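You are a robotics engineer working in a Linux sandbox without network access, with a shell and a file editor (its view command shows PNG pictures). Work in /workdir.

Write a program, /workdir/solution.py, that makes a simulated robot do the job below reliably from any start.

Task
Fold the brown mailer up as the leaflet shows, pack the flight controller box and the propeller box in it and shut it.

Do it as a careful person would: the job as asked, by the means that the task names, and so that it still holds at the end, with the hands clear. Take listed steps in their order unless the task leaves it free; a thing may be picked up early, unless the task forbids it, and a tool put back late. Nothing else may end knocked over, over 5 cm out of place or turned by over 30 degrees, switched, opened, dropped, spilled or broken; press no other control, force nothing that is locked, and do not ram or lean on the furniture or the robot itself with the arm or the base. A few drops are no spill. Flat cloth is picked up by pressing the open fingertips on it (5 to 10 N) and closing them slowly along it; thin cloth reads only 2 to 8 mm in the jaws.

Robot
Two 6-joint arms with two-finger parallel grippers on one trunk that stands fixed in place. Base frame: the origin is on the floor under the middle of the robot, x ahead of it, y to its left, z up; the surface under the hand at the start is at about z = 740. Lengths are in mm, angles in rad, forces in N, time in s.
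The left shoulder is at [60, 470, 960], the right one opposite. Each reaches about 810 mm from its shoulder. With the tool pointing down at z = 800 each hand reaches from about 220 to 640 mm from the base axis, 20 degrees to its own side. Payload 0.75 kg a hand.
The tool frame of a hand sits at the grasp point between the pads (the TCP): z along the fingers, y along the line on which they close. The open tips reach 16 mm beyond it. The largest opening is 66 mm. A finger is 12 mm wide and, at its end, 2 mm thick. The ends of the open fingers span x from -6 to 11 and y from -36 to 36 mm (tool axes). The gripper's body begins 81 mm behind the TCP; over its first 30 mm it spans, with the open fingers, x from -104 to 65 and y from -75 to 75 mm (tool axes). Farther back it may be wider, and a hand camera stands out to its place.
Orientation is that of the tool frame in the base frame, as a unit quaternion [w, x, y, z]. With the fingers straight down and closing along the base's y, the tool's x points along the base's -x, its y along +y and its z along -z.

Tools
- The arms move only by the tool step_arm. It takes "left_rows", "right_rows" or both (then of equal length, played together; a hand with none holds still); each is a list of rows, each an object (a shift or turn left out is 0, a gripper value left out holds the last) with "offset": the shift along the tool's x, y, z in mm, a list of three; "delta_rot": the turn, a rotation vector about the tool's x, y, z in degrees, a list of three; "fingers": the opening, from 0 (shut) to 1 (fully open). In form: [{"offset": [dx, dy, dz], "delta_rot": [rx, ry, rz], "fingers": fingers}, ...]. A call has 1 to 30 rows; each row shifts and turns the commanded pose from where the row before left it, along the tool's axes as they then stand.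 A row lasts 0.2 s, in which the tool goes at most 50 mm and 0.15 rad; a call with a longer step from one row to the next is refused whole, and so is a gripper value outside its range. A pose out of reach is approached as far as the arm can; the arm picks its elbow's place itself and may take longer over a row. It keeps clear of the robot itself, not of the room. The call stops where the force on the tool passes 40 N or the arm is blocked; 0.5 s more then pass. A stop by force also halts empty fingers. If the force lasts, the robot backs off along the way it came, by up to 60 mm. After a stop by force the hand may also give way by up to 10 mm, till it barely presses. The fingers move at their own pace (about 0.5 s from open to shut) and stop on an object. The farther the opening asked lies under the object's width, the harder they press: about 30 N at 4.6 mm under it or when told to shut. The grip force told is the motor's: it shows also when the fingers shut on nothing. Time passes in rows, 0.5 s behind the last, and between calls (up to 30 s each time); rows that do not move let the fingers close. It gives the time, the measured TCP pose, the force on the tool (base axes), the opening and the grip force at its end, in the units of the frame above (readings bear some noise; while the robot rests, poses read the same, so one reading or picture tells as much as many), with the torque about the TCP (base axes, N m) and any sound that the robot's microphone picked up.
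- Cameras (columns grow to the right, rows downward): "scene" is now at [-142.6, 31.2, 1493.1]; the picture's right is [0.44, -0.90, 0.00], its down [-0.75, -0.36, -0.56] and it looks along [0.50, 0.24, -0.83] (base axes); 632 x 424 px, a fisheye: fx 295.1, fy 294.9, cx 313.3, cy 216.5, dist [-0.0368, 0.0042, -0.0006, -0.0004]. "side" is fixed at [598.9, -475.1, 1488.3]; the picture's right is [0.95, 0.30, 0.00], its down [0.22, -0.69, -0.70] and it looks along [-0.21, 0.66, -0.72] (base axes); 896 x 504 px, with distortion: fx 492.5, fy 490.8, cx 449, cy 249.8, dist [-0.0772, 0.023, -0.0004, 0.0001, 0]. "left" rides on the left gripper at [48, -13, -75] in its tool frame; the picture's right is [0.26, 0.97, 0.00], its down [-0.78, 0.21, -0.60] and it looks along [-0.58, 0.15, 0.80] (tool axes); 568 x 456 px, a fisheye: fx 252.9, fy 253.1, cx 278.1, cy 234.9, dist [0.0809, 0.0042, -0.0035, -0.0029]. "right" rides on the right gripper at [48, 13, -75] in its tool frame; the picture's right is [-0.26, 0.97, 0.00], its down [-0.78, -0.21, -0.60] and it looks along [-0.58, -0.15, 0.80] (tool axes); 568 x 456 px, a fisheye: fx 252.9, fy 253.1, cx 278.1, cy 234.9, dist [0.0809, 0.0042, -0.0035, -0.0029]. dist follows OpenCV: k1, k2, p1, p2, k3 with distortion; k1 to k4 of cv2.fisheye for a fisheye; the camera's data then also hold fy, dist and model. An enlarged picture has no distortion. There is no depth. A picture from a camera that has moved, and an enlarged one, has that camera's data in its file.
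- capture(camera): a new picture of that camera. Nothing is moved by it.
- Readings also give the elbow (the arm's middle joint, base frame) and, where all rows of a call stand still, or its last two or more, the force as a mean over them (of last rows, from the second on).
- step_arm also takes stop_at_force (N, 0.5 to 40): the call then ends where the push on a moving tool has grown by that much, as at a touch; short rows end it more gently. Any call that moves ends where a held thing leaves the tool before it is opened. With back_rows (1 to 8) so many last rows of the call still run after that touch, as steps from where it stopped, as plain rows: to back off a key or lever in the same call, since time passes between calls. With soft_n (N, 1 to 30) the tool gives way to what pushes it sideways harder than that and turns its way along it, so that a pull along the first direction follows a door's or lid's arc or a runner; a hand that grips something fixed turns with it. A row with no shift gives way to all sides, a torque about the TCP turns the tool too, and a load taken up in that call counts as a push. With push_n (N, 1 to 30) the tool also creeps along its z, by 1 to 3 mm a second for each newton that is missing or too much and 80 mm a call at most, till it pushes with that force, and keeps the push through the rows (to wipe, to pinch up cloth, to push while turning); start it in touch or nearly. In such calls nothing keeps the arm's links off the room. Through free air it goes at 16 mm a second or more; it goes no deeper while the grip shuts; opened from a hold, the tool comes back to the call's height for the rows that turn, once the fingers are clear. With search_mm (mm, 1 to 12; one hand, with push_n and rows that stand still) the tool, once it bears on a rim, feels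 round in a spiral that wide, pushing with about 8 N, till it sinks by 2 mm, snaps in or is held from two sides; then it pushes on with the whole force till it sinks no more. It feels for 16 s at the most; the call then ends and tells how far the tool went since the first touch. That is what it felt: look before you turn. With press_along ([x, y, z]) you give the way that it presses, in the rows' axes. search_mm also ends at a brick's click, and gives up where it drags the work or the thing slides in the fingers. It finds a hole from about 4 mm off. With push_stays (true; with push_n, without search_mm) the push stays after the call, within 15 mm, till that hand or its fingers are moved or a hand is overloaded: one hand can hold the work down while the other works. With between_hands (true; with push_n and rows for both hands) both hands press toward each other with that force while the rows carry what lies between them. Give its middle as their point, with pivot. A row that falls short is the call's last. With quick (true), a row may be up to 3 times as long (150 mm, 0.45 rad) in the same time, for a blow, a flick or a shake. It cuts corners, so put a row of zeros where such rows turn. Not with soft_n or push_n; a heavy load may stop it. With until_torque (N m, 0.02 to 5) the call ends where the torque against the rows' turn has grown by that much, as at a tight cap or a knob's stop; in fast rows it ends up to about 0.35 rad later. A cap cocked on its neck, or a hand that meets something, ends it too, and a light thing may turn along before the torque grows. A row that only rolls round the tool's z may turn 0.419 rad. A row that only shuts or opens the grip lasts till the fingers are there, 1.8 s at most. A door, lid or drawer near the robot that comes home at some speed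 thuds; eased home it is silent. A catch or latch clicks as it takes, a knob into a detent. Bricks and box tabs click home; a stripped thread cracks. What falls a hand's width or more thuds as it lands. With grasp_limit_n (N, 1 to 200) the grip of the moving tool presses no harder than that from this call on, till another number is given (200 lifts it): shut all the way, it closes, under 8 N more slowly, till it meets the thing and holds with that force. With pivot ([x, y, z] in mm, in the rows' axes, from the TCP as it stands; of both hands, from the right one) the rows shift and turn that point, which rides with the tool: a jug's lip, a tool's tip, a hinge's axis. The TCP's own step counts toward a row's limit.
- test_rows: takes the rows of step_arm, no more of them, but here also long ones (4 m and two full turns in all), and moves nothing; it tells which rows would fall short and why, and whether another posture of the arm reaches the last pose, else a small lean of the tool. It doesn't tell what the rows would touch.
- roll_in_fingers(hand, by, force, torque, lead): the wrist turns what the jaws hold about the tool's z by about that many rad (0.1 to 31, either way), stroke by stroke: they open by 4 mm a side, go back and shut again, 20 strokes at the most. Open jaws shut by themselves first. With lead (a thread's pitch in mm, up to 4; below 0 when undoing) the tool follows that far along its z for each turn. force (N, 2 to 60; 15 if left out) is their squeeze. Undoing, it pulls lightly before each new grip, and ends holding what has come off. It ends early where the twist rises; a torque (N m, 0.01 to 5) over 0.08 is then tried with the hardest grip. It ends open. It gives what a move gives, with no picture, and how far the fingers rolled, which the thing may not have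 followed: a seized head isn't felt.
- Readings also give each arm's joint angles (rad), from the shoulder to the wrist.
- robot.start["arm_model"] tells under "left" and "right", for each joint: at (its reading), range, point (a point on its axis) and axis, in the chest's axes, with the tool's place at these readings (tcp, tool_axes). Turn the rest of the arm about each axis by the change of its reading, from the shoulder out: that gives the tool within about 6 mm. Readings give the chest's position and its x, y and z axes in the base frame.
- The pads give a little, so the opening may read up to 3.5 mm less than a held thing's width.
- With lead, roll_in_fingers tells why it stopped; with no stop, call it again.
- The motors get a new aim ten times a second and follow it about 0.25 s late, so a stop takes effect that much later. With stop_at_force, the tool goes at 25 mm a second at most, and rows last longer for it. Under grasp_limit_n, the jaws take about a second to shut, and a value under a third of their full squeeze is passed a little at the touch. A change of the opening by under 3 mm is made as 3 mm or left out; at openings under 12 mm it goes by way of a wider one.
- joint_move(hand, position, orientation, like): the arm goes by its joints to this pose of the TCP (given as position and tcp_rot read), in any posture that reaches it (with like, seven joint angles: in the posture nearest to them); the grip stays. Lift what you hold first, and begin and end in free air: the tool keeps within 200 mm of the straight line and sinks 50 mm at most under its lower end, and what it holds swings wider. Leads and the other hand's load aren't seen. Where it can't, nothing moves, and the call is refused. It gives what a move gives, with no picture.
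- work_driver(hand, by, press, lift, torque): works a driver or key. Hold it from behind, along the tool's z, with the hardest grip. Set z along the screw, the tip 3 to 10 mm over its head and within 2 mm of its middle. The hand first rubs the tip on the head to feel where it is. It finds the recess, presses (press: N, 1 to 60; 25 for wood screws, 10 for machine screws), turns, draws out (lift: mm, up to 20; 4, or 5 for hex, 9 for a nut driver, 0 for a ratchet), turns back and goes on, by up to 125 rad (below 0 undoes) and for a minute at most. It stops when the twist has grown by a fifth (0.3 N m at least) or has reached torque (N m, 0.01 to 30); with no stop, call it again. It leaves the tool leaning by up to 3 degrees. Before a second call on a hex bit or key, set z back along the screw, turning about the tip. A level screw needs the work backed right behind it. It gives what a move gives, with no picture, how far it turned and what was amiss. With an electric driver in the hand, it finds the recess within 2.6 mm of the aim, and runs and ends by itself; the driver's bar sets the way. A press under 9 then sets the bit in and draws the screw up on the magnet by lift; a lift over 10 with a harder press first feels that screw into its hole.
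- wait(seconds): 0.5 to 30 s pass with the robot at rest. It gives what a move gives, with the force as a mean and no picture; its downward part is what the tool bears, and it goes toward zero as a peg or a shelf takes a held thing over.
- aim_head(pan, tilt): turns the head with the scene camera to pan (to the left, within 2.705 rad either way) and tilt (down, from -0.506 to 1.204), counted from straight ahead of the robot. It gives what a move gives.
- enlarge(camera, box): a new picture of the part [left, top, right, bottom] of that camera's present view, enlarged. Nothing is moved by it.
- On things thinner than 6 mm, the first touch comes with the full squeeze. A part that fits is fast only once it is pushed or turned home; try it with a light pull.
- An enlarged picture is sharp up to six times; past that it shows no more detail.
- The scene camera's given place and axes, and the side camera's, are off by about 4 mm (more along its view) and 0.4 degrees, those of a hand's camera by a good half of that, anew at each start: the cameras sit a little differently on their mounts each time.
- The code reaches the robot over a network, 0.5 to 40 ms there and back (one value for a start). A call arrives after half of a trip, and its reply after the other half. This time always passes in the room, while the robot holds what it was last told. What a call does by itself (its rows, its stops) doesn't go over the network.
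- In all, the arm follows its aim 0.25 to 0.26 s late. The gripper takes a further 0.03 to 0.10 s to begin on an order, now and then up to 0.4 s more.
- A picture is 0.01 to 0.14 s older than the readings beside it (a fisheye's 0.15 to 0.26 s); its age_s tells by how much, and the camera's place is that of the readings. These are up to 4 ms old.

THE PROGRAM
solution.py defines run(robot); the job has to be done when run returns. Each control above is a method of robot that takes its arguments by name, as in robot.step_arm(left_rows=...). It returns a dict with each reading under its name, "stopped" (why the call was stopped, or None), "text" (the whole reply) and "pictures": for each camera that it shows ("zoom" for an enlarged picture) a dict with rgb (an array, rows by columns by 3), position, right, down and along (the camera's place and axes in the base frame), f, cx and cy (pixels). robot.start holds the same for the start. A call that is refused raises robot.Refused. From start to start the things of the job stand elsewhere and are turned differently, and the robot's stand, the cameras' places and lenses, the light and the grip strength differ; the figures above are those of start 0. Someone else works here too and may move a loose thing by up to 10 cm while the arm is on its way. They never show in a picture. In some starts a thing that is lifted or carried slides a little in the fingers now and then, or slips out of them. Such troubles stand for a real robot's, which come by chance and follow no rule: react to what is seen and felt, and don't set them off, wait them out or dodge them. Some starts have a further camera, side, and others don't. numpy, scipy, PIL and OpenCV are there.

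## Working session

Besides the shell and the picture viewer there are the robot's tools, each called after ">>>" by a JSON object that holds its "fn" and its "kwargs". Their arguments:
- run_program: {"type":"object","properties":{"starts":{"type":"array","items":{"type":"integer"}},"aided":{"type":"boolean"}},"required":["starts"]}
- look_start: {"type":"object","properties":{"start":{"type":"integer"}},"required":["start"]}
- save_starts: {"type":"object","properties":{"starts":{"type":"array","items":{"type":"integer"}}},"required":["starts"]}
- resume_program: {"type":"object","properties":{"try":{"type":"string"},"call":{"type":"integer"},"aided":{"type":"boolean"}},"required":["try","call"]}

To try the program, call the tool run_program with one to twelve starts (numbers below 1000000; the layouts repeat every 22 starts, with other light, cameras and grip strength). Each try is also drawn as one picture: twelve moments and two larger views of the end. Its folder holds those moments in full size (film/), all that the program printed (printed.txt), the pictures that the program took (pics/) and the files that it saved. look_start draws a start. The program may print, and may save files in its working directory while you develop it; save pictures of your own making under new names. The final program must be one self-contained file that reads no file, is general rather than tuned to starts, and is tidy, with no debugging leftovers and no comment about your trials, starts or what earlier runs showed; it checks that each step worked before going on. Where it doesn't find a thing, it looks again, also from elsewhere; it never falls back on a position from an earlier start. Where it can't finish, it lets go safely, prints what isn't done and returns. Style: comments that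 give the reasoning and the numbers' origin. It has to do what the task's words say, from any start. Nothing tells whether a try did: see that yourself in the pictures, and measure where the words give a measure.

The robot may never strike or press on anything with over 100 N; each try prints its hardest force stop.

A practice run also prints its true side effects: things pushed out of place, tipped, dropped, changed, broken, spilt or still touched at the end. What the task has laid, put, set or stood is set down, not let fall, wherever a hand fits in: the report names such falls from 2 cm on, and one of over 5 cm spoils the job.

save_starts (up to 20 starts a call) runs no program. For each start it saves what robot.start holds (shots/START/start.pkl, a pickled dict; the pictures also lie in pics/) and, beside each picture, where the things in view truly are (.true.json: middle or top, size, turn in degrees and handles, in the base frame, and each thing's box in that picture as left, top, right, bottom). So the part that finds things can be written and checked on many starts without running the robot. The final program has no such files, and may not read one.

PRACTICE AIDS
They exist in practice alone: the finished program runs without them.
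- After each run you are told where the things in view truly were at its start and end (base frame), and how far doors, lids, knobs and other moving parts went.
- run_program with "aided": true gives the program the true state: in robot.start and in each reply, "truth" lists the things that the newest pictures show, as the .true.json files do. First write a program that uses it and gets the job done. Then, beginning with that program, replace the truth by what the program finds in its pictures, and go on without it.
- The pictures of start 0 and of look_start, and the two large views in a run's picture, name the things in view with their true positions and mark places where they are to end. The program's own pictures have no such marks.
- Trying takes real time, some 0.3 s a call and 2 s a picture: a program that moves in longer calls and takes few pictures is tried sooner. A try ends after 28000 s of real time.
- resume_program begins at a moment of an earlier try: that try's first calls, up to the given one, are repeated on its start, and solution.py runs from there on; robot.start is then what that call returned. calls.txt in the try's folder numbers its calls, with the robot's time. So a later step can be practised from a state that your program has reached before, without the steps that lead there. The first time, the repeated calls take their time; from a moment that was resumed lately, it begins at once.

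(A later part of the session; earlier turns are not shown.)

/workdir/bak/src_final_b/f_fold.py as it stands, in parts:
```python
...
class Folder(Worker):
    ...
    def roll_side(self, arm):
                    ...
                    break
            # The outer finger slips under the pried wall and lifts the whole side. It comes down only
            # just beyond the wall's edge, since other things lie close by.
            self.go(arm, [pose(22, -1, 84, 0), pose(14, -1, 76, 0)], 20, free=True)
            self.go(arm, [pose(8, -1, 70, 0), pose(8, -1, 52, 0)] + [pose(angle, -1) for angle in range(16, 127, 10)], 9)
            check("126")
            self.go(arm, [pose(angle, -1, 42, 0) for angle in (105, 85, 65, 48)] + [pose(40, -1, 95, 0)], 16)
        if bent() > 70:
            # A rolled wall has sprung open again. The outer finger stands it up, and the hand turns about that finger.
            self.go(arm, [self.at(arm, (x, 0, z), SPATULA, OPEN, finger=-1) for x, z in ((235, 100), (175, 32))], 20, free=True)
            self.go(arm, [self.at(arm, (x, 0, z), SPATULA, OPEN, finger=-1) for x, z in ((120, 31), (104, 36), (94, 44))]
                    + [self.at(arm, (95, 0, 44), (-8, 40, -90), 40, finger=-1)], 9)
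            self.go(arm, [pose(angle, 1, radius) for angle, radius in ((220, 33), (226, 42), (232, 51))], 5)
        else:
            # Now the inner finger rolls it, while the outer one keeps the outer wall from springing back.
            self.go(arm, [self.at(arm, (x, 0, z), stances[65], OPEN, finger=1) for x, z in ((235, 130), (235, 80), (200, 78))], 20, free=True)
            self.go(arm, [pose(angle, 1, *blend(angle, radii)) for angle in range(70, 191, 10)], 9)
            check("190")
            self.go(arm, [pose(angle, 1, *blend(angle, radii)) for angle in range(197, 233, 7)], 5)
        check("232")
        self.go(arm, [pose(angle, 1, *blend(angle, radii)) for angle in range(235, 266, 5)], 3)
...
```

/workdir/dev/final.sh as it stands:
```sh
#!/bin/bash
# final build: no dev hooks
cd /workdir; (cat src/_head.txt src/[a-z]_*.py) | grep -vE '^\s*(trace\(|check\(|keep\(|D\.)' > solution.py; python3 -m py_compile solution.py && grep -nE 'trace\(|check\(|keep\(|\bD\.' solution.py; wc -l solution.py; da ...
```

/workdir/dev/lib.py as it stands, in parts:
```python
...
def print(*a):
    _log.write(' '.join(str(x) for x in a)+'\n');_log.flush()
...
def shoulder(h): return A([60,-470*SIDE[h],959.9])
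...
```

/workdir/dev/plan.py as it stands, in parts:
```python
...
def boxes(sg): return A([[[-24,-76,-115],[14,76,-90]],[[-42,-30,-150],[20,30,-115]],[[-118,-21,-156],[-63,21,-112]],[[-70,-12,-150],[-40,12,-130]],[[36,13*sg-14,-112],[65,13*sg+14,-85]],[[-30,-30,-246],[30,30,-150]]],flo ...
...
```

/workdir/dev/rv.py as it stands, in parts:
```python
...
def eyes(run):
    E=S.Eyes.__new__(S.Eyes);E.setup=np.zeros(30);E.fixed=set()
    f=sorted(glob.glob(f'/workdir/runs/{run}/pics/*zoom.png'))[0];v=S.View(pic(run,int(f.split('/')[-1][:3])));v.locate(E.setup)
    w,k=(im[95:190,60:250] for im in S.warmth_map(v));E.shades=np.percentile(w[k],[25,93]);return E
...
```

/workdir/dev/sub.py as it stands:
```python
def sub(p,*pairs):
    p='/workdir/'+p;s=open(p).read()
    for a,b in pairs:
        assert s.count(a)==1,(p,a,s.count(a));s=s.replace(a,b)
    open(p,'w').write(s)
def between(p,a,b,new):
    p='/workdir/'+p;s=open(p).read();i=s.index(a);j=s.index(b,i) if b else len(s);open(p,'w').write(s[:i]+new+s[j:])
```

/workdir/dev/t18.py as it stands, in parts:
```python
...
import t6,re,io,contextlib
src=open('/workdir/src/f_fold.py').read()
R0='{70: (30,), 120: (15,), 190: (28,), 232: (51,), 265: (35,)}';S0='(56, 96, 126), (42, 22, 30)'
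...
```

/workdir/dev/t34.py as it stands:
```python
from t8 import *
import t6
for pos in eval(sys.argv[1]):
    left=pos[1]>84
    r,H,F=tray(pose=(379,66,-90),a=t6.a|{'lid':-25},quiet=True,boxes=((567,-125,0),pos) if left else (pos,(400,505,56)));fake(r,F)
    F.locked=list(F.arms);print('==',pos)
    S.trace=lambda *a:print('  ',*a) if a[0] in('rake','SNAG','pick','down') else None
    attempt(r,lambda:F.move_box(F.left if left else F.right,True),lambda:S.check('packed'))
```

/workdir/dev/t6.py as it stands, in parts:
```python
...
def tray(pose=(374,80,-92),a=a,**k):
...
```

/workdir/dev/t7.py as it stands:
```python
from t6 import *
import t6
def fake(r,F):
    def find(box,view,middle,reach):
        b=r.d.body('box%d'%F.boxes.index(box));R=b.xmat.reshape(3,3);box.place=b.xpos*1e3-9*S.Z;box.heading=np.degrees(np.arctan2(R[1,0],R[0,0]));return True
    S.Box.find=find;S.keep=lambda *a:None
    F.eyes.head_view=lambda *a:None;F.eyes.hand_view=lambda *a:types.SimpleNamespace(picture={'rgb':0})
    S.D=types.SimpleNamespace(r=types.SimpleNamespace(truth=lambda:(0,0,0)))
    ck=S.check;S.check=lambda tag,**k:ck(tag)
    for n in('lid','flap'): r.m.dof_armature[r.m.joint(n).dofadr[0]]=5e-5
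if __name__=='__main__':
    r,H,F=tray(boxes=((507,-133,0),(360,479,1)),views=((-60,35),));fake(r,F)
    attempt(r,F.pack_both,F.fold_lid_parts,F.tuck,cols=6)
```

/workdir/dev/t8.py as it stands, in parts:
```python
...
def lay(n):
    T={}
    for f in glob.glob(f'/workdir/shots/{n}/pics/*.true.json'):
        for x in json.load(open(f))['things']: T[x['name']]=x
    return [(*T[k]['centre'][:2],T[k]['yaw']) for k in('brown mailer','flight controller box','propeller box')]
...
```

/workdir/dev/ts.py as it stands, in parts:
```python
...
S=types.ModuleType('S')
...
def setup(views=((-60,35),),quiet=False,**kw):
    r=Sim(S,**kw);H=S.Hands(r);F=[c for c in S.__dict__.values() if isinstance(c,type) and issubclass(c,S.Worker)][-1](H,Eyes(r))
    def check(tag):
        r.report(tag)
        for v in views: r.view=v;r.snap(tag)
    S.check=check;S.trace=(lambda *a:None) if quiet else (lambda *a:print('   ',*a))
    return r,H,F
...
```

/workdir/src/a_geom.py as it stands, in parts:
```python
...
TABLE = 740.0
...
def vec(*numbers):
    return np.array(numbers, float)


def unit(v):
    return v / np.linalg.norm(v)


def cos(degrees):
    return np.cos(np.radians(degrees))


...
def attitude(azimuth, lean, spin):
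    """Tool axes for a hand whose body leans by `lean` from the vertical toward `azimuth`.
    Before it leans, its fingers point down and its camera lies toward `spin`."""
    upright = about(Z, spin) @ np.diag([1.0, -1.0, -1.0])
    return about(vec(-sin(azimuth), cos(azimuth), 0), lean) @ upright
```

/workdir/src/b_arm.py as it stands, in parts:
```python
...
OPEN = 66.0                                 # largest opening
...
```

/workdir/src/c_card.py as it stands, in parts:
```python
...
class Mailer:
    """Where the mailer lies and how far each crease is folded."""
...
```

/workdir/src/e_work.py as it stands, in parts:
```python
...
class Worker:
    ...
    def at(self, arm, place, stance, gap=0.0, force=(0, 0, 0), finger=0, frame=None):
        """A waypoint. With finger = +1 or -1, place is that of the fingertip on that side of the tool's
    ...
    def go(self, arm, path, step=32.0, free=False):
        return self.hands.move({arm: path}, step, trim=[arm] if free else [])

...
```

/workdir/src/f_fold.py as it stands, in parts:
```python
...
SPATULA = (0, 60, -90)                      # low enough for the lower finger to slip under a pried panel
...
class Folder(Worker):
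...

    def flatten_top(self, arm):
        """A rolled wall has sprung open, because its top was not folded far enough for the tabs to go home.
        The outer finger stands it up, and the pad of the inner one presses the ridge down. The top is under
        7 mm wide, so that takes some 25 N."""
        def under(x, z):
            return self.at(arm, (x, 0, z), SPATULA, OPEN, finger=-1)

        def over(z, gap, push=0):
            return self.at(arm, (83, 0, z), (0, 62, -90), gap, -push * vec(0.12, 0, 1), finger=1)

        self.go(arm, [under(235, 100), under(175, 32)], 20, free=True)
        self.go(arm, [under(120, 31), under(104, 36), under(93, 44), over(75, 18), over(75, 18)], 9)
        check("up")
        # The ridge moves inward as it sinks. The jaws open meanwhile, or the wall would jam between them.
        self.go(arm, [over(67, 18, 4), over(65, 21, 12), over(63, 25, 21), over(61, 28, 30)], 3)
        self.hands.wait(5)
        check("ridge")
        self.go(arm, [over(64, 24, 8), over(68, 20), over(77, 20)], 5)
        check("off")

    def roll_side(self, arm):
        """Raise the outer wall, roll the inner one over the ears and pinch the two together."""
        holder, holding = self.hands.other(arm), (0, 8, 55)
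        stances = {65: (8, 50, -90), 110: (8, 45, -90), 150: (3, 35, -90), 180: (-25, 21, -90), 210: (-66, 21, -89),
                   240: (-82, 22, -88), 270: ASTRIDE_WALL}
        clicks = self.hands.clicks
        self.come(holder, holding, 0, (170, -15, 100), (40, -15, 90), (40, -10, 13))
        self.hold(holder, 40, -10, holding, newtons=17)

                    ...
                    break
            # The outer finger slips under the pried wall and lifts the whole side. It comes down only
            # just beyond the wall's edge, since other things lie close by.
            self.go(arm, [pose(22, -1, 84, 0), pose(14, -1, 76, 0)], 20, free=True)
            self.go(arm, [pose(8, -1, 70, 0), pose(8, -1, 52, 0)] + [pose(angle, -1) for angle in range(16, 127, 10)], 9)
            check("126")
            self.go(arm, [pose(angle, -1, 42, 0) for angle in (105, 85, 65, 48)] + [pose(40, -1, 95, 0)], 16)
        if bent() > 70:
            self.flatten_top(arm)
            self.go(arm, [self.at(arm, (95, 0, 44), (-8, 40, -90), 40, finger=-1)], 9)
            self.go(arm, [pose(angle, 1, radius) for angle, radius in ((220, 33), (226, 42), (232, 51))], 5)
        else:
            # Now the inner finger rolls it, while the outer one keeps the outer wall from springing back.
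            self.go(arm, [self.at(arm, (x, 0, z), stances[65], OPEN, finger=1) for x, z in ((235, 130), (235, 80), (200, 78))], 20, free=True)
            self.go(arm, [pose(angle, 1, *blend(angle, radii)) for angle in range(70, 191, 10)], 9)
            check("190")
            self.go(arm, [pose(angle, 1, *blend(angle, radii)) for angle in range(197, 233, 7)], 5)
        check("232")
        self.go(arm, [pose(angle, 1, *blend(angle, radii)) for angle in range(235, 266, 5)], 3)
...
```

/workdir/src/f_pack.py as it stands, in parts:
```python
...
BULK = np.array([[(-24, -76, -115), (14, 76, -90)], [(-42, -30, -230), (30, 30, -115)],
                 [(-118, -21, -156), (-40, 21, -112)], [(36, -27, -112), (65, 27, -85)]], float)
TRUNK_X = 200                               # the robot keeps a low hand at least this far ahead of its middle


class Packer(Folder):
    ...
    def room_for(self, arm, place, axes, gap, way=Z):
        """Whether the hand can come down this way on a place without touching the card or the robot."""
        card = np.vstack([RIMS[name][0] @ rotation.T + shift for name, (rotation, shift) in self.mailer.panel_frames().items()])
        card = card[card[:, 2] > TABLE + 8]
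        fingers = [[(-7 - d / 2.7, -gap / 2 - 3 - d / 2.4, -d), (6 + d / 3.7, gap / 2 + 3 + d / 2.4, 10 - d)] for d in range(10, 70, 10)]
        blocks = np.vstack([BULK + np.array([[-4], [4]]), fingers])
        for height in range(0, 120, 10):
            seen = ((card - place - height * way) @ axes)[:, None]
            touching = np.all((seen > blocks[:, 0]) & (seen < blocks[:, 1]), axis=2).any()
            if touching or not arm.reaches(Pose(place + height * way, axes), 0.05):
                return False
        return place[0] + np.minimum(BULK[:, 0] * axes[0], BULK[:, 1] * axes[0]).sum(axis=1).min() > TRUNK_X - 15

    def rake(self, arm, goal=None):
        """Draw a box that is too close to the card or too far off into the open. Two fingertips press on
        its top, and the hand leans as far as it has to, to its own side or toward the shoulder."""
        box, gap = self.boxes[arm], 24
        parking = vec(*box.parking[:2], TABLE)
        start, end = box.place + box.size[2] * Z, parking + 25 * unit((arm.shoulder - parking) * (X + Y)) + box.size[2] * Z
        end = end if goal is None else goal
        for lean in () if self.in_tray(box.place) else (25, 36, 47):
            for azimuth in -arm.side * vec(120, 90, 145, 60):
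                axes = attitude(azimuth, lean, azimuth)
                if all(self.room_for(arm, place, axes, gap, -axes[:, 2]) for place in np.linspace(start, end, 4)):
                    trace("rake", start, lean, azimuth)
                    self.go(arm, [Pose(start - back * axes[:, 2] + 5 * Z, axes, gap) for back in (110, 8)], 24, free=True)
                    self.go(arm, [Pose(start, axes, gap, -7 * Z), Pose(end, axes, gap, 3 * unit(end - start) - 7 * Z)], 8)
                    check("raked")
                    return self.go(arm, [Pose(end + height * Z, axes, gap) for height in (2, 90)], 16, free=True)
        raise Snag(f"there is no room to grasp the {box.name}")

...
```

View /workdir/view/a.png

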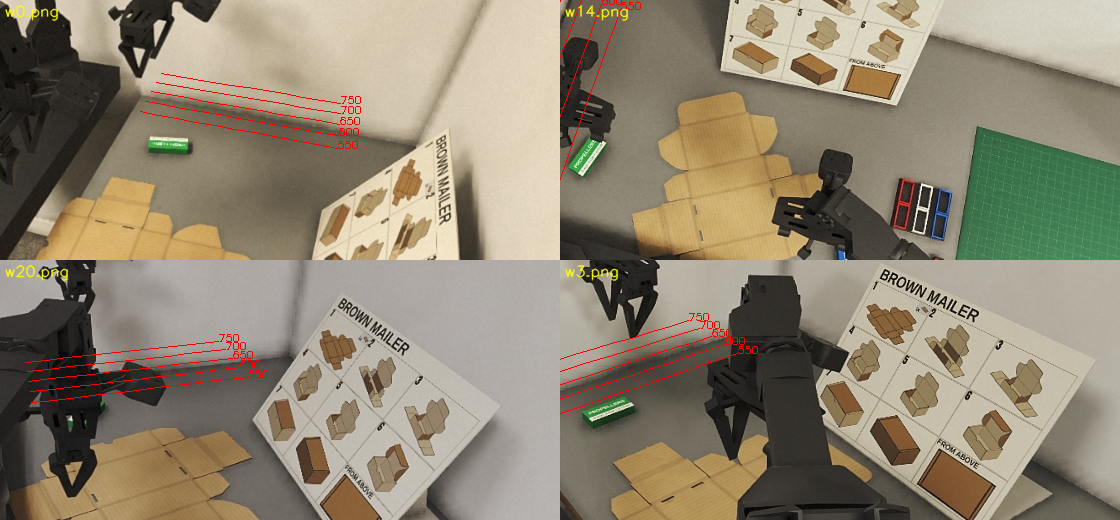

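```bash
cd /workdir && python3 - <<'E'
import sys;sys.path.insert(0,'dev')
from sub import *
between('src/f_fold.py','    def flatten_top(self, arm):','    def roll_side(self, arm):','')
sub('src/f_fold.py',('''            self.flatten_top(arm)
            self.go(arm, [self.at(arm, (95, 0, 44), (-8, 40, -90), 40, finger=-1)], 9)
''','''            # A rolled wall has sprung open again. The outer finger stands it up, and the hand turns about that finger.
            self.go(arm, [self.at(arm, (x, 0, z), SPATULA, OPEN, finger=-1) for x, z in ((235, 100), (175, 32))], 20, free=True)
            self.go(arm, [self.at(arm, (x, 0, z), SPATULA, OPEN, finger=-1) for x, z in ((120, 31), (104, 36), (94, 44))]
                    + [self.at(arm, (95, 0, 44), (-8, 40, -90), 40, finger=-1)], 9)
'''))
sub('src/f_pack.py',
('''TRUNK_X = 200                               # the robot keeps a low hand at least this far ahead of its middle
''','''TRUNK_X = 200                               # the robot keeps a low hand at least this far ahead of its middle
ROOM_Y = 610                                # the table stands in a corner, whose wall is 620 mm or more to the left
'''),
('without touching the card or the robot."""','without touching the card, the wall or the robot."""'),
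('''        return place[0] + np.minimum(BULK[:, 0] * axes[0], BULK[:, 1] * axes[0]).sum(axis=1).min() > TRUNK_X - 15
''','''        spans = BULK[:, :, None] * axes     # what each side of each block adds along the base's axes
        nearest, leftmost = spans.min(axis=1).sum(axis=2)[:, 0].min(), spans.max(axis=1).sum(axis=2)[:, 1].max()
        return place[0] + nearest > TRUNK_X - 15 and place[1] + max(0, 110 * way[1]) + leftmost < ROOM_Y
'''),
('def rake(self, arm, goal=None):','def rake(self, arm):'),
('''        """Draw a box that is too close to the card or too far off into the open. Two fingertips press on
        its top, and the hand leans as far as it has to, to its own side or toward the shoulder."""
        box, gap = self.boxes[arm], 24
        parking = vec(*box.parking[:2], TABLE)
        start, end = box.place + box.size[2] * Z, parking + 25 * unit((arm.shoulder - parking) * (X + Y)) + box.size[2] * Z
        end = end if goal is None else goal
''','''        """Draw a box that cannot be grasped where it lies toward its parking place. Two fingertips press on
        its top, and the hand leans as far as it has to, best of all to its own side."""
        box, gap = self.boxes[arm], 24
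        parking = vec(*box.parking[:2], TABLE)
        way = parking + 25 * unit((arm.shoulder - parking) * (X + Y)) - box.place
        start = box.place + box.size[2] * Z
        end = start + way * 130 / max(130, np.linalg.norm(way))
'''),
('vec(120, 90, 145, 60):','vec(120, 90, 145, 60, 200, 270):'))
E
diff src/f_fold.py bak/src_final_b/f_fold.py; cat dev/t33.py; cat > dev/t40.py <<'E'
from t8 import *
import t6
from multiprocessing import Pool
def ways(F,arm,pos,leans=(14,-14,25,-25,35)):
    return [(lean,end) for lean in leans for end in pos[2]+S.vec(0,180) if F.room_for(arm,S.vec(*pos[:2],746),S.attitude(end+180,lean,end),66)]
r,H,F=setup(pose=(374,84,-90),quiet=True)
for n in range(22):
    M,a,b=lay(n);F.eyes.mailer=S.Mailer(*M);S.ROOM_Y=610;w=ways(F,F.left,b);S.ROOM_Y=2000;w0=ways(F,F.left,b)
    pick=lambda w:w and max(w,key=lambda way:(way[0]==w[0][0],S.cos(way[1]-56)))
    if pick(w)!=pick(w0): print(n,b,pick(w0),'->',pick(w))
S.ROOM_Y=610
for y in(505,530):
  for lean in(14,-14,25,-25,35):
    axes=S.attitude(56+180,abs(lean),56+180*(lean<0));print(y,lean,round(y+(S.BULK[:,:,None]*axes).max(axis=1).sum(axis=2)[:,1].max()),end=' | ')
print()
for y in(475,505,520,535):
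  for h in(38,56,74): print(y,h,ways(F,F.left,(400,y,h),(14,)),end=' ')
  print()
E
cd dev; python3 t40.py
```

```text
207c207
<         self.go(arm, [behind_lid(back) for back in (70, 82, 90.5, 90.5)], 10)
---
>         self.go(arm, [behind_lid(back) for back in (70, 82, 92, 92)], 10)
240c240
<         radii = {70: (28,), 115: (16,), 190: (22,), 232: (51,), 265: (35,)}
---
>         radii = {70: (28,), 115: (16,), 190: (31,), 232: (51,), 265: (35,)}
274c274
<         for grip in (9, 15, 22, 28):        # the pads slide down the wall and take its inner half along
---
>         for push in (14, 20, 26):
276c276
<             self.hands.move({arm: [pinch(33, 0), pinch(28, 0, 1.3 * grip), pinch(16, 0, 1.3 * grip + 2)]}, 3, grasp_limit_n=grip)
---
>             self.hands.move({arm: [pinch(33, 0), pinch(28, 0, push - 2), pinch(16, 0, push)]}, 3, grasp_limit_n=push / 2 + 2)
exec(open('t31.py').read().split('for arm,xs')[0])
def rk(arm,x,y):
    ends=[S.vec(x,y,758),F.at(arm,S.CLEARING,(0,0,0),frame=S.HOME).place+18*S.Z]
    for k,lean in enumerate((25,36,47)):
        for az in -arm.side*S.vec(120,90,145,60):
            if all(F.room_for(arm,p,S.attitude(az,lean,az),24,-S.attitude(az,lean,az)[:,2]) for p in ends): return 'abc'[k]
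    return '#'
for lid in(-30,-10):
 E.mailer=S.Mailer(379,66,-90,tray(lid))
 for arm,xs,ys,h in((F.right,range(660,240,-25),range(0,-200,-20),0),(F.left,range(510,240,-50),range(285,165,-20),56)):
  print('   ',''.join(f'{y:5}' for y in ys))
  for x in xs: print(x,''.join(f"{''.join('.' if ok(arm,x,y,h+d) else rk(arm,x,y) for d in(0,90)):>5}" for y in ys),flush=True)
print([[ok(a,*F.at(a,S.CLEARING,(0,0,0),frame=S.HOME).place[:2]+d,h) for h in range(0,180,15)].count(False) for a in F.arms for d in((0,0),(10,10),(-10,10),(0,-10))])
505 14 555 | 505 -14 589 | 505 25 539 | 505 -25 566 | 505 35 524 | 530 14 580 | 530 -14 614 | 530 25 564 | 530 -25 591 | 530 35 549 | 
475 38 [(14, np.float64(38.0)), (14, np.float64(218.0))] 475 56 [(14, np.float64(56.0))] 475 74 [(14, np.float64(74.0))] 
505 38 [(14, np.float64(38.0))] 505 56 [(14, np.float64(56.0))] 505 74 [(14, np.float64(74.0))] 
520 38 [(14, np.float64(38.0))] 520 56 [(14, np.float64(56.0))] 520 74 [(14, np.float64(74.0))] 
535 38 [(14, np.float64(38.0))] 535 56 [(14, np.float64(56.0))] 535 74 [(14, np.float64(74.0))] 
```

```bash
cd /workdir/dev && cat > t41.py <<'E'
from t8 import *
import t6
from multiprocessing import Pool
r,H,F=tray(pose=(379,66,-90),a=t6.a|{'lid':-25},quiet=True);F.locked=list(F.arms)
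class Got(Exception): pass
def go(arm,path,*a,**k): raise Got(path)
F.go=go
def one(p):
    side,x,y,h=p;arm=getattr(F,side);box=F.boxes[arm];box.place=S.vec(x,y,740);box.heading=h
    if any(F.room_for(arm,S.vec(x,y,746),S.attitude(end+180,lean,end),66) for lean in(14,-14,25,-25,35) for end in h+S.vec(0,180)): return '.'
    try: F.rake(arm)
    except Got: return 'r'
    except S.Snag: return '#'
if __name__=='__main__':
  with Pool(6) as P:
    for side,xs,ys,h in(('left',range(600,240,-50),range(590,180,-40),56),('right',range(660,240,-45),range(0,-220,-25),0)):
        print('   ',''.join(f'{y:5}' for y in ys))
        for x in xs:
            o=P.map(one,[(side,x,y,h+d) for y in ys for d in(0,45,90)]);print(x,''.join('  '+''.join(o[i:i+3]) for i in range(0,len(o),3)),flush=True)
E
timeout 500 python3 t41.py
```

```text
   [click left ]
   [click right ]
      590  550  510  470  430  390  350  310  270  230  190
600   ..r  ...  ...  ...  ...  ...  ...  ...  ...  ...  r..
550   ..r  ...  ...  ...  ...  ...  ...  ...  ...  ...  ..r
500   ..r  ...  ...  ...  ...  ...  ...  ...  ...  ..r  .rr
450   ..r  ...  ...  ...  ...  ...  ...  ...  ...  ..r  rrr
400   ..r  ...  ...  ...  ...  ...  ...  ...  ..r  ..r  r.r
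350   ..r  ...  ...  ...  ...  ...  ...  ...  ...  ...  r.r
300   r.r  ...  ...  ...  ...  ...  ...  ...  ...  ...  ...
250   ###  ##.  ##.  .#.  .#.  .#.  .#.  .r.  .r.  .r.  .r.
        0  -25  -50  -75 -100 -125 -150 -175 -200
660   ###  ###  ###  ###  rrr  r.r  ..r  ..r  ..r
615   ###  rrr  r.r  r.r  r.r  ..r  ..r  ..r  ...
570   ###  ###  ###  rr.  ...  ...  ...  ...  ...
525   ###  rrr  rrr  rr.  rr.  r..  ...  ...  ...
480   ###  ###  rrr  rrr  rr.  r..  ...  ...  ...
435   ###  ###  rrr  r.r  ...  ...  ...  ...  ...
390   ###  ###  rr.  r..  ...  ...  ...  ...  ...
345   ###  ###  rr.  r..  ...  ...  ...  ...  ...
300   .##  ..#  ...  ...  ...  ...  ...  ...  ...
255   .##  ..r  ..r  ..r  ..r  ..r  ..r  ..r  ..r
```

```bash
cd /workdir && python3 - <<'E'
import sys;sys.path.insert(0,'dev')
from sub import *
sub('src/f_fold.py',("(70, 82, 90.5, 90.5)","(70, 82, 90, 90)"),
("""        for grip in (9, 15, 22, 28):        # the pads slide down the wall and take its inner half along
""","""        # The pads slide down the wall and take its inner half along, with a friction of about 1.15 times their
        # grip. A top that is not yet folded square needs a harder one; the last stays under the arm's 40 N.
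        for grip in (9, 15, 22, 28):
"""))
E
cd dev && timeout 300 python3 t34.py "[(490,-111,0),(500,-45,0),(470,205,140),(420,590,146)]" 2>&1 | grep -vE '^\s+hits' | cut -c1-150 | tail -40; cd ..; dev/final.sh; python3 -m pyflakes solution.py 2>/dev/null | head; awk 'length>135' solution.py | wc -l
```

```text
   down [-0.8 -0.7  5.7] 51.9
   pick [ 0. -0.  6.] 14 -0.050504737307951145
   down [-0.4 -0.6  6.1] 51.9
[packed] t73 M(379,66,-90) tilt0 lid=-26 flap=-0 LW=18 RW=-0 | hits right f~box0 15.2 | NEAR right rail~right wing 0
real 3.1 calls 37
   [click left ]
   [click right ]
== (500, -45, 0)
   rake [500. -45. 758.] 47 -120.0
[raked] t13 M(379,66,-90) tilt0 lid=-26 flap=-0 LW=18 RW=-0 | hits right f~right wing 15.5, right f~box0 35.1 | NEAR right d405~right wing 12
   rake [523.4 -89.6 758. ] 25 -90.0
[raked] t26 M(379,66,-90) tilt0 lid=-26 flap=-0 LW=18 RW=-0 | hits right f~box0 22.6 | NEAR 
   pick [0.1 0.  6. ] -14 184.5948507965852
   down [-0.8 -0.3  6. ] 51.9
   pick [-0.  -0.   5.9] 14 -0.08695260881342856
   down [-0.5 -0.7  6. ] 51.9
[packed] t82 M(379,66,-90) tilt0 lid=-26 flap=-0 LW=18 RW=-0 | hits right f~box0 7.7 | NEAR right rail~right wing 4
real 3.5 calls 40
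   [click left ]
   [click right ]
== (470, 205, 140)
   rake [470. 205. 758.] 36 120.0
[raked] t12 M(379,66,-90) tilt0 lid=-26 flap=-0 LW=18 RW=-0 | hits left f~box1 28.9 | NEAR 
   pick [-0.  -0.1  6. ] 14 128.9214360629859
   down [-0.7  0.2  6. ] 39.9
   pick [-0.  -0.3  6. ] 14 56.16886417086776
   down [-0.7  0.7  6. ] 39.9
[packed] t71 M(379,66,-90) tilt0 lid=-26 flap=-0 LW=18 RW=-0 | hits left f~box1 16.5, left d405~left wing 0.1 | NEAR left d405~left wing 3
real 3.3 calls 34
   [click left ]
   [click right ]
== (420, 590, 146)
   rake [420. 590. 758.] 47 270.0
[raked] t12 M(379,66,-90) tilt0 lid=-26 flap=-0 LW=18 RW=-0 | hits left f~box1 37.6 | NEAR 
   pick [ 0. -0.  6.] 14 134.0407267811113
   down [-0.7 -0.4  6. ] 39.9
   pick [-0.1 -0.   6. ] 14 56.07147450127405
   down [-0.6  0.7  6. ] 39.9
[packed] t72 M(379,66,-90) tilt0 lid=-26 flap=-0 LW=18 RW=-0 | hits left f~box1 13.1, left f~left inner 0.0 | NEAR 
real 3.9 calls 34
1723 solution.py
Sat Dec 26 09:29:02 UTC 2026
3
```

```bash
cd /workdir && cp solution.py bak/final_c.py && rm -rf bak/src_final_c && cp -r src bak/src_final_c && python3 -c "
import runpy;m=runpy.run_path('solution.py');print('ok',m['ROOM_Y'])"; awk 'length>135{print FILENAME":"FNR": "length}' solution.py
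```

```text
ok 610
solution.py:1235: 139
solution.py:1285: 142
solution.py:1368: 137
```

>>> {"fn": "run_program", "kwargs": {"starts": [400,401,402,403,404,405,406,407,408,409,410,411]}}

```text
start 400: the program ran to its end; ended at 1008 s after 433 calls; force stops 0; side effects: none; picture: runs/061_start400/film.png
truly, at the start (base frame, mm): brown mailer middle [362.0, 172.0, 741.0], turned -64.0 degrees; flight controller box middle [419.0, -143.0, 749.0], turned 70.0 degrees; brown mailer inside top [365.0, 173.0, 743.0], turned -64.0 degrees; propeller box middle [406.0, 508.0, 749.0], turned -49.0 degrees; brown mailer left inner wall middle [278.0, 347.0, 741.0], turned to 0.0 degrees (shut 90.0, open 0.0); brown mailer left wall top middle [293.0, 316.0, 741.0], turned to 0.0 degrees (shut 90.0, open 0.0); brown mailer left back ear middle [390.0, 313.0, 741.0], turned to 0.0 degrees (shut 90.0, open 0.0); brown mailer left lid wing middle [474.0, 342.0, 741.0], turned to 0.0 degrees (shut 90.0, open 0.0); brown mailer left outer wall middle [308.0, 284.0, 741.0], turned to -0.0 degrees (shut 90.0, open 0.0); brown mailer right front ear middle [333.0, 31.0, 741.0], turned to -0.0 degrees (shut 90.0, open 0.0); brown mailer left front ear middle [234.0, 238.0, 741.0], turned to -0.0 degrees (shut 90.0, open 0.0); brown mailer right outer wall middle [416.0, 59.0, 741.0], turned to -0.0 degrees (shut 90.0, open 0.0); brown mailer right wall top middle [431.0, 28.0, 741.0], turned to 0.0 degrees (shut 90.0, open 0.0); brown mailer front wall middle [283.0, 134.0, 741.0], turned to 0.0 degrees (shut 90.0, open 0.0); brown mailer back wall middle [441.0, 210.0, 741.0], turned to -0.0 degrees (shut 90.0, open 0.0); brown mailer right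 inner wall middle [446.0, -3.0, 741.0], turned to 0.0 degrees (shut 90.0, open 0.0)
truly, at the end (base frame, mm): brown mailer middle [382.0, 68.0, 741.0], turned -94.0 degrees; flight controller box middle [381.0, 40.0, 752.0], turned -4.0 degrees; brown mailer inside top [386.0, 68.0, 743.0], turned -94.0 degrees; propeller box middle [385.0, 107.0, 752.0], turned 176.0 degrees; small red pack middle [298.0, -295.0, 749.0], turned -87.0 degrees; small white pack middle [298.0, -347.0, 749.0], turned -94.0 degrees; small blue pack middle [378.0, -295.0, 749.0], turned -92.0 degrees; small red pack middle [378.0, -347.0, 749.0], turned -93.0 degrees; small blue pack middle [298.0, -243.0, 749.0], turned -88.0 degrees; small white pack middle [378.0, -243.0, 749.0], turned -86.0 degrees; pack caddy middle [501.0, -295.0, 745.0], turned -90.0 degrees; brown mailer right wall top middle [375.0, -22.0, 805.0], turned to 81.2 degrees (shut 90.0, open 0.0); brown mailer right outer wall middle [375.0, -25.0, 773.0], turned to 89.6 degrees (shut 90.0, open 0.0); brown mailer right front ear middle [344.0, -19.0, 772.0], turned to 89.5 degrees (shut 90.0, open 0.0); brown mailer right inner wall middle [376.0, -18.0, 775.0], turned to 98.0 degrees (shut 90.0, open 0.0); brown mailer right lid wing middle [377.0, -12.0, 779.0], turned to 93.6 degrees (shut 90.0, open 0.0)
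truly, parts that move: brown mailer left inner wall turns from 90 (shut) to 0 (open) degrees: 0 at the start, 0 to 110.4 on the way, 98.1 at the end; brown mailer left wall top turns from 90 (shut) to 0 (open) degrees: 0 at the start, 0 to 98.8 on the way, 81.2 at the end; brown mailer left back ear turns from 90 (shut) to 0 (open) degrees: 0 at the start, -70.8 to 172 on the way, 89.5 at the end; brown mailer left lid wing turns from 90 (shut) to 0 (open) degrees: 0 at the start, -24.5 to 172 on the way, 93 at the end; brown mailer left outer wall turns from 90 (shut) to 0 (open) degrees: -0 at the start, -3.3 to 90.5 on the way, 89.6 at the end; brown mailer right front ear turns from 90 (shut) to 0 (open) degrees: -0 at the start, -41.5 to 172 on the way, 89.5 at the end; brown mailer left front ear turns from 90 (shut) to 0 (open) degrees: -0 at the start, -34.6 to 172 on the way, 89.5 at the end; brown mailer right outer wall turns from 90 (shut) to 0 (open) degrees: -0 at the start, -0.1 to 90.6 on the way, 89.6 at the end
moving the flight controller box: the flight controller box is not in the fingers
The mailer is folded, packed and shut.

start 401: the program ran to its end; ended at 1028 s after 444 calls; force stops 0; side effects: none; picture: runs/061_start401/film.png
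truly, at the start (base frame, mm): brown mailer middle [362.0, 214.0, 741.0], turned -67.0 degrees; flight controller box middle [316.0, -116.0, 749.0], turned 43.0 degrees; brown mailer inside top [365.0, 216.0, 743.0], turned -67.0 degrees; propeller box middle [320.0, 500.0, 749.0], turned -87.0 degrees; brown mailer right front ear middle [327.0, 74.0, 741.0], turned to -0.0 degrees (shut 90.0, open 0.0); brown mailer front wall middle [281.0, 180.0, 741.0], turned to 0.0 degrees (shut 90.0, open 0.0); brown mailer right outer wall middle [411.0, 99.0, 741.0], turned to -0.0 degrees (shut 90.0, open 0.0); brown mailer right wall top middle [424.0, 67.0, 741.0], turned to 0.0 degrees (shut 90.0, open 0.0); brown mailer right inner wall middle [438.0, 35.0, 741.0], turned to 0.0 degrees (shut 90.0, open 0.0); brown mailer left inner wall middle [286.0, 393.0, 741.0], turned to 0.0 degrees (shut 90.0, open 0.0); brown mailer left back ear middle [396.0, 354.0, 741.0], turned to 0.0 degrees (shut 90.0, open 0.0); brown mailer left wall top middle [299.0, 361.0, 741.0], turned to 0.0 degrees (shut 90.0, open 0.0); brown mailer left outer wall middle [313.0, 329.0, 741.0], turned to -0.0 degrees (shut 90.0, open 0.0); brown mailer left lid wing middle [481.0, 379.0, 741.0], turned to 0.0 degrees (shut 90.0, open 0.0); brown mailer right back ear middle [486.0, 142.0, 741.0], turned to 0.0 degrees (shut 90.0, open 0.0); brown mailer left front ear middle [237.0, 286.0, 741.0], turned to -0.0 degrees (shut 90.0, open 0.0)
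truly, at the end (base frame, mm): brown mailer middle [376.0, 72.0, 741.0], turned -92.0 degrees; flight controller box middle [376.0, 44.0, 752.0], turned -3.0 degrees; brown mailer inside top [380.0, 71.0, 743.0], turned -92.0 degrees; propeller box middle [380.0, 110.0, 752.0], turned 177.0 degrees; small white pack middle [298.0, -297.0, 749.0], turned -94.0 degrees; small red pack middle [378.0, -297.0, 749.0], turned -93.0 degrees; small red pack middle [298.0, -245.0, 749.0], turned -87.0 degrees; small blue pack middle [378.0, -245.0, 749.0], turned -92.0 degrees; small blue pack middle [298.0, -193.0, 749.0], turned -88.0 degrees; small white pack middle [378.0, -193.0, 749.0], turned -86.0 degrees; pack caddy middle [501.0, -245.0, 745.0], turned -90.0 degrees; brown mailer right wall top middle [373.0, -19.0, 805.0], turned to 80.6 degrees (shut 90.0, open 0.0); brown mailer right outer wall middle [372.0, -22.0, 773.0], turned to 89.6 degrees (shut 90.0, open 0.0); brown mailer right front ear middle [341.0, -17.0, 772.0], turned to 89.5 degrees (shut 90.0, open 0.0); brown mailer right inner wall middle [373.0, -15.0, 775.0], turned to 98.6 degrees (shut 90.0, open 0.0); brown mailer right lid wing middle [374.0, -10.0, 779.0], turned to 91.1 degrees (shut 90.0, open 0.0)
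truly, parts that move: brown mailer right front ear turns from 90 (shut) to 0 (open) degrees: -0 at the start, -42.1 to 172 on the way, 89.5 at the end; brown mailer front wall turns from 90 (shut) to 0 (open) degrees: 0 at the start, 0 to 150.3 on the way, 89.2 at the end; brown mailer right outer wall turns from 90 (shut) to 0 (open) degrees: -0 at the start, -0.1 to 90.5 on the way, 89.6 at the end; brown mailer right wall top turns from 90 (shut) to 0 (open) degrees: 0 at the start, -0.4 to 97.8 on the way, 80.6 at the end; brown mailer right inner wall turns from 90 (shut) to 0 (open) degrees: 0 at the start, 0 to 109.5 on the way, 98.6 at the end; brown mailer left inner wall turns from 90 (shut) to 0 (open) degrees: 0 at the start, 0 to 104.4 on the way, 98.3 at the end; brown mailer left back ear turns from 90 (shut) to 0 (open) degrees: 0 at the start, -74 to 172 on the way, 89.5 at the end; brown mailer left wall top turns from 90 (shut) to 0 (open) degrees: 0 at the start, 0 to 97.7 on the way, 81 at the end
The mailer is folded, packed and shut.

start 402: the program ran to its end; ended at 1007 s after 433 calls; force stops 0; side effects: none; picture: runs/061_start402/film.png
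truly, at the start (base frame, mm): brown mailer middle [368.0, 106.0, 741.0], turned -114.0 degrees; flight controller box middle [422.0, -150.0, 749.0], turned 59.0 degrees; brown mailer inside top [371.0, 104.0, 743.0], turned -114.0 degrees; propeller box middle [417.0, 437.0, 749.0], turned -55.0 degrees; brown mailer left front ear middle [335.0, 246.0, 742.0], turned to -0.0 degrees (shut 90.0, open 0.0); brown mailer left wall top middle [432.0, 252.0, 741.0], turned to -0.0 degrees (shut 90.0, open 0.0); brown mailer left outer wall middle [418.0, 220.0, 741.0], turned to -0.0 degrees (shut 90.0, open 0.0); brown mailer left inner wall middle [446.0, 283.0, 741.0], turned to -0.0 degrees (shut 90.0, open 0.0); brown mailer front wall middle [287.0, 141.0, 742.0], turned to 0.0 degrees (shut 90.0, open 0.0); brown mailer left back ear middle [493.0, 176.0, 742.0], turned to 0.0 degrees (shut 90.0, open 0.0); brown mailer back wall middle [448.0, 70.0, 741.0], turned to 0.0 degrees (shut 90.0, open 0.0); brown mailer right wall top middle [303.0, -41.0, 742.0], turned to -0.0 degrees (shut 90.0, open 0.0); brown mailer right inner wall middle [289.0, -72.0, 742.0], turned to -0.0 degrees (shut 90.0, open 0.0); brown mailer right outer wall middle [317.0, -9.0, 742.0], turned to -0.0 degrees (shut 90.0, open 0.0); brown mailer right front ear middle [242.0, 35.0, 742.0], turned to -0.0 degrees (shut 90.0, open 0.0); brown mailer left lid wing middle [570.0, 131.0, 742.0], turned to 0.0 degrees (shut 90.0, open 0.0)
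truly, at the end (base frame, mm): brown mailer middle [368.0, 67.0, 741.0], turned -92.0 degrees; flight controller box middle [369.0, 39.0, 752.0], turned -3.0 degrees; brown mailer inside top [372.0, 67.0, 743.0], turned -92.0 degrees; propeller box middle [372.0, 104.0, 752.0], turned 178.0 degrees; small red pack middle [328.0, -347.0, 749.0], turned -93.0 degrees; small blue pack middle [328.0, -295.0, 749.0], turned -92.0 degrees; small white pack middle [248.0, -347.0, 749.0], turned -94.0 degrees; small red pack middle [248.0, -295.0, 749.0], turned -87.0 degrees; small white pack middle [328.0, -243.0, 749.0], turned -86.0 degrees; small blue pack middle [248.0, -243.0, 749.0], turned -88.0 degrees; pack caddy middle [451.0, -295.0, 745.0], turned -90.0 degrees; brown mailer right wall top middle [365.0, -23.0, 805.0], turned to 81.1 degrees (shut 90.0, open 0.0); brown mailer right outer wall middle [364.0, -26.0, 773.0], turned to 89.6 degrees (shut 90.0, open 0.0); brown mailer right front ear middle [333.0, -22.0, 772.0], turned to 89.5 degrees (shut 90.0, open 0.0); brown mailer right inner wall middle [365.0, -19.0, 775.0], turned to 98.1 degrees (shut 90.0, open 0.0); brown mailer right lid wing middle [366.0, -13.0, 779.0], turned to 95.3 degrees (shut 90.0, open 0.0)
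truly, parts that move: brown mailer left front ear turns from 90 (shut) to 0 (open) degrees: -0 at the start, -34.2 to 172 on the way, 89.5 at the end; brown mailer left wall top turns from 90 (shut) to 0 (open) degrees: -0 at the start, -0 to 97.8 on the way, 81.1 at the end; brown mailer left outer wall turns from 90 (shut) to 0 (open) degrees: -0 at the start, -1.9 to 90.5 on the way, 89.6 at the end; brown mailer left inner wall turns from 90 (shut) to 0 (open) degrees: -0 at the start, -0.1 to 110.8 on the way, 98.2 at the end; brown mailer front wall turns from 90 (shut) to 0 (open) degrees: 0 at the start, 0 to 150.2 on the way, 89.2 at the end; brown mailer left back ear turns from 90 (shut) to 0 (open) degrees: 0 at the start, -73.3 to 170.6 on the way, 89.5 at the end; brown mailer back wall turns from 90 (shut) to 0 (open) degrees: 0 at the start, -0.1 to 159.5 on the way, 91.2 at the end; brown mailer right wall top turns from 90 (shut) to 0 (open) degrees: -0 at the start, -0 to 98.5 on the way, 81.1 at the end
The mailer is folded, packed and shut.

start 403: the program ran to its end; ended at 1209 s after 527 calls; force stops 1, the hardest at 40 N; side effects: none; picture: runs/061_start403/film.png
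truly, at the start (base frame, mm): brown mailer middle [339.0, 153.0, 741.0], turned -92.0 degrees; flight controller box middle [507.0, -133.0, 749.0], turned 0.0 degrees; brown mailer inside top [343.0, 153.0, 743.0], turned -92.0 degrees; propeller box middle [360.0, 480.0, 749.0], turned 1.0 degrees; brown mailer left inner wall middle [347.0, 347.0, 741.0], turned to 0.0 degrees (shut 90.0, open 0.0); brown mailer left wall top middle [346.0, 313.0, 741.0], turned to 0.0 degrees (shut 90.0, open 0.0); brown mailer left outer wall middle [344.0, 278.0, 741.0], turned to -0.0 degrees (shut 90.0, open 0.0); brown mailer left front ear middle [257.0, 272.0, 741.0], turned to -0.0 degrees (shut 90.0, open 0.0); brown mailer left back ear middle [431.0, 265.0, 741.0], turned to 0.0 degrees (shut 90.0, open 0.0); small red pack middle [378.0, -347.0, 749.0], turned -93.0 degrees; brown mailer front wall middle [252.0, 157.0, 741.0], turned to 0.0 degrees (shut 90.0, open 0.0); small white pack middle [298.0, -347.0, 749.0], turned -94.0 degrees; brown mailer left lid wing middle [518.0, 251.0, 741.0], turned to 0.0 degrees (shut 90.0, open 0.0); brown mailer back wall middle [427.0, 150.0, 741.0], turned to -0.0 degrees (shut 90.0, open 0.0); small blue pack middle [378.0, -295.0, 749.0], turned -92.0 degrees; small red pack middle [298.0, -295.0, 749.0], turned -87.0 degrees
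truly, at the end (base frame, mm): brown mailer middle [374.0, 63.0, 741.0], turned -91.0 degrees; flight controller box middle [372.0, 33.0, 752.0], turned -2.0 degrees; brown mailer inside top [378.0, 63.0, 743.0], turned -91.0 degrees; propeller box middle [372.0, 101.0, 752.0], turned 179.0 degrees; small white pack middle [298.0, -347.0, 749.0], turned -94.0 degrees; small red pack middle [298.0, -295.0, 749.0], turned -87.0 degrees; small red pack middle [378.0, -347.0, 749.0], turned -93.0 degrees; small blue pack middle [378.0, -295.0, 749.0], turned -92.0 degrees; small blue pack middle [298.0, -243.0, 749.0], turned -88.0 degrees; small white pack middle [378.0, -243.0, 749.0], turned -86.0 degrees; pack caddy middle [501.0, -295.0, 745.0], turned -90.0 degrees; brown mailer right wall top middle [373.0, -27.0, 805.0], turned to 81.1 degrees (shut 90.0, open 0.0); brown mailer right outer wall middle [373.0, -31.0, 773.0], turned to 89.6 degrees (shut 90.0, open 0.0); brown mailer right front ear middle [341.0, -27.0, 772.0], turned to 89.5 degrees (shut 90.0, open 0.0); brown mailer right inner wall middle [373.0, -24.0, 775.0], turned to 98.1 degrees (shut 90.0, open 0.0); brown mailer right lid wing middle [374.0, -16.0, 779.0], turned to 97.3 degrees (shut 90.0, open 0.0)
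truly, parts that move: brown mailer left inner wall turns from 90 (shut) to 0 (open) degrees: 0 at the start, -0.2 to 109.8 on the way, 98.2 at the end; brown mailer left wall top turns from 90 (shut) to 0 (open) degrees: 0 at the start, 0 to 98 on the way, 81 at the end; brown mailer left outer wall turns from 90 (shut) to 0 (open) degrees: -0 at the start, -1.8 to 90.5 on the way, 89.6 at the end; brown mailer left front ear turns from 90 (shut) to 0 (open) degrees: -0 at the start, -39.9 to 172 on the way, 89.5 at the end; brown mailer left back ear turns from 90 (shut) to 0 (open) degrees: 0 at the start, -72.5 to 171.6 on the way, 89.5 at the end; brown mailer front wall turns from 90 (shut) to 0 (open) degrees: 0 at the start, 0 to 150.9 on the way, 89.2 at the end; brown mailer left lid wing turns from 90 (shut) to 0 (open) degrees: 0 at the start, -0.1 to 172 on the way, 98.2 at the end; brown mailer back wall turns from 90 (shut) to 0 (open) degrees: -0 at the start, -0.1 to 159.3 on the way, 91.2 at the end
raising the front wall: stopped in row 6 (right hand): the force on the tool passed its limit at 40 N (the readings are from after the stop); the commanded pose is now the measured one
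The mailer is folded, packed and shut.

start 404: the program ran to its end; ended at 1045 s after 456 calls; force stops 0; side effects: none; picture: runs/061_start404/film.png
truly, at the start (base frame, mm): brown mailer middle [355.0, 134.0, 741.0], turned -79.0 degrees; flight controller box middle [349.0, -163.0, 749.0], turned 75.0 degrees; brown mailer inside top [359.0, 135.0, 743.0], turned -79.0 degrees; propeller box middle [530.0, 399.0, 749.0], turned -17.0 degrees; brown mailer right outer wall middle [378.0, 11.0, 741.0], turned to -0.0 degrees (shut 90.0, open 0.0); brown mailer right wall top middle [384.0, -23.0, 741.0], turned to 0.0 degrees (shut 90.0, open 0.0); brown mailer right front ear middle [291.0, 5.0, 741.0], turned to -0.0 degrees (shut 90.0, open 0.0); brown mailer right inner wall middle [391.0, -57.0, 741.0], turned to 0.0 degrees (shut 90.0, open 0.0); brown mailer left inner wall middle [319.0, 325.0, 741.0], turned to 0.0 degrees (shut 90.0, open 0.0); brown mailer left wall top middle [325.0, 291.0, 741.0], turned to 0.0 degrees (shut 90.0, open 0.0); brown mailer right back ear middle [461.0, 37.0, 741.0], turned to 0.0 degrees (shut 90.0, open 0.0); brown mailer left outer wall middle [332.0, 257.0, 741.0], turned to -0.0 degrees (shut 90.0, open 0.0); brown mailer front wall middle [269.0, 118.0, 741.0], turned to 0.0 degrees (shut 90.0, open 0.0); brown mailer left back ear middle [419.0, 263.0, 741.0], turned to 0.0 degrees (shut 90.0, open 0.0); brown mailer back wall middle [441.0, 150.0, 741.0], turned to -0.0 degrees (shut 90.0, open 0.0); brown mailer left front ear middle [248.0, 231.0, 741.0], turned to -0.0 degrees (shut 90.0, open 0.0)
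truly, at the end (base frame, mm): brown mailer middle [370.0, 67.0, 741.0], turned -94.0 degrees; flight controller box middle [368.0, 36.0, 752.0], turned -5.0 degrees; brown mailer inside top [374.0, 66.0, 743.0], turned -94.0 degrees; propeller box middle [372.0, 104.0, 752.0], turned 176.0 degrees; small red pack middle [298.0, -295.0, 749.0], turned -87.0 degrees; small white pack middle [298.0, -347.0, 749.0], turned -94.0 degrees; small blue pack middle [378.0, -295.0, 749.0], turned -92.0 degrees; small red pack middle [378.0, -347.0, 749.0], turned -93.0 degrees; small blue pack middle [298.0, -243.0, 749.0], turned -88.0 degrees; small white pack middle [378.0, -243.0, 749.0], turned -86.0 degrees; pack caddy middle [501.0, -295.0, 745.0], turned -90.0 degrees; brown mailer right wall top middle [363.0, -23.0, 805.0], turned to 80.8 degrees (shut 90.0, open 0.0); brown mailer right outer wall middle [363.0, -27.0, 773.0], turned to 89.6 degrees (shut 90.0, open 0.0); brown mailer right front ear middle [331.0, -21.0, 772.0], turned to 89.5 degrees (shut 90.0, open 0.0); brown mailer right inner wall middle [363.0, -19.0, 775.0], turned to 98.4 degrees (shut 90.0, open 0.0); brown mailer right back ear middle [394.0, -25.0, 771.0], turned to 89.5 degrees (shut 90.0, open 0.0)
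truly, parts that move: brown mailer right outer wall turns from 90 (shut) to 0 (open) degrees: -0 at the start, -0.1 to 90.5 on the way, 89.6 at the end; brown mailer right wall top turns from 90 (shut) to 0 (open) degrees: 0 at the start, 0 to 98.9 on the way, 80.8 at the end; brown mailer right front ear turns from 90 (shut) to 0 (open) degrees: -0 at the start, -41.5 to 172 on the way, 89.5 at the end; brown mailer right inner wall turns from 90 (shut) to 0 (open) degrees: 0 at the start, -0.1 to 111.8 on the way, 98.4 at the end; brown mailer left inner wall turns from 90 (shut) to 0 (open) degrees: 0 at the start, 0 to 110.8 on the way, 99 at the end; brown mailer left wall top turns from 90 (shut) to 0 (open) degrees: 0 at the start, 0 to 97.8 on the way, 80.3 at the end; brown mailer right back ear turns from 90 (shut) to 0 (open) degrees: 0 at the start, -74.8 to 172 on the way, 89.5 at the end; brown mailer left outer wall turns from 90 (shut) to 0 (open) degrees: -0 at the start, -2.9 to 90.5 on the way, 89.6 at the end
The mailer is folded, packed and shut.

start 405: the program ran to its end; ended at 1103 s after 482 calls; force stops 0; side effects: none; picture: runs/061_start405/film.png
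truly, at the start (base frame, mm): brown mailer middle [384.0, 177.0, 741.0], turned -46.0 degrees; flight controller box middle [392.0, -68.0, 749.0], turned -66.0 degrees; brown mailer inside top [387.0, 180.0, 743.0], turned -46.0 degrees; propeller box middle [307.0, 442.0, 749.0], turned 31.0 degrees; brown mailer right front ear middle [402.0, 35.0, 741.0], turned to -0.0 degrees (shut 90.0, open 0.0); brown mailer front wall middle [322.0, 116.0, 741.0], turned to 0.0 degrees (shut 90.0, open 0.0); brown mailer left lid wing middle [436.0, 375.0, 741.0], turned to 0.0 degrees (shut 90.0, open 0.0); brown mailer left back ear middle [366.0, 320.0, 741.0], turned to 0.0 degrees (shut 90.0, open 0.0); brown mailer left front ear middle [242.0, 199.0, 741.0], turned to -0.0 degrees (shut 90.0, open 0.0); brown mailer right outer wall middle [472.0, 88.0, 741.0], turned to -0.0 degrees (shut 90.0, open 0.0); brown mailer right wall top middle [496.0, 63.0, 741.0], turned to 0.0 degrees (shut 90.0, open 0.0); brown mailer lid middle [509.0, 299.0, 741.0], turned to -0.0 degrees (shut 90.0, open 0.0); brown mailer right inner wall middle [520.0, 38.0, 741.0], turned to 0.0 degrees (shut 90.0, open 0.0); small blue pack middle [298.0, -243.0, 749.0], turned -88.0 degrees; brown mailer left wall top middle [273.0, 292.0, 741.0], turned to -0.0 degrees (shut 90.0, open 0.0); brown mailer left outer wall middle [297.0, 267.0, 741.0], turned to -0.0 degrees (shut 90.0, open 0.0)
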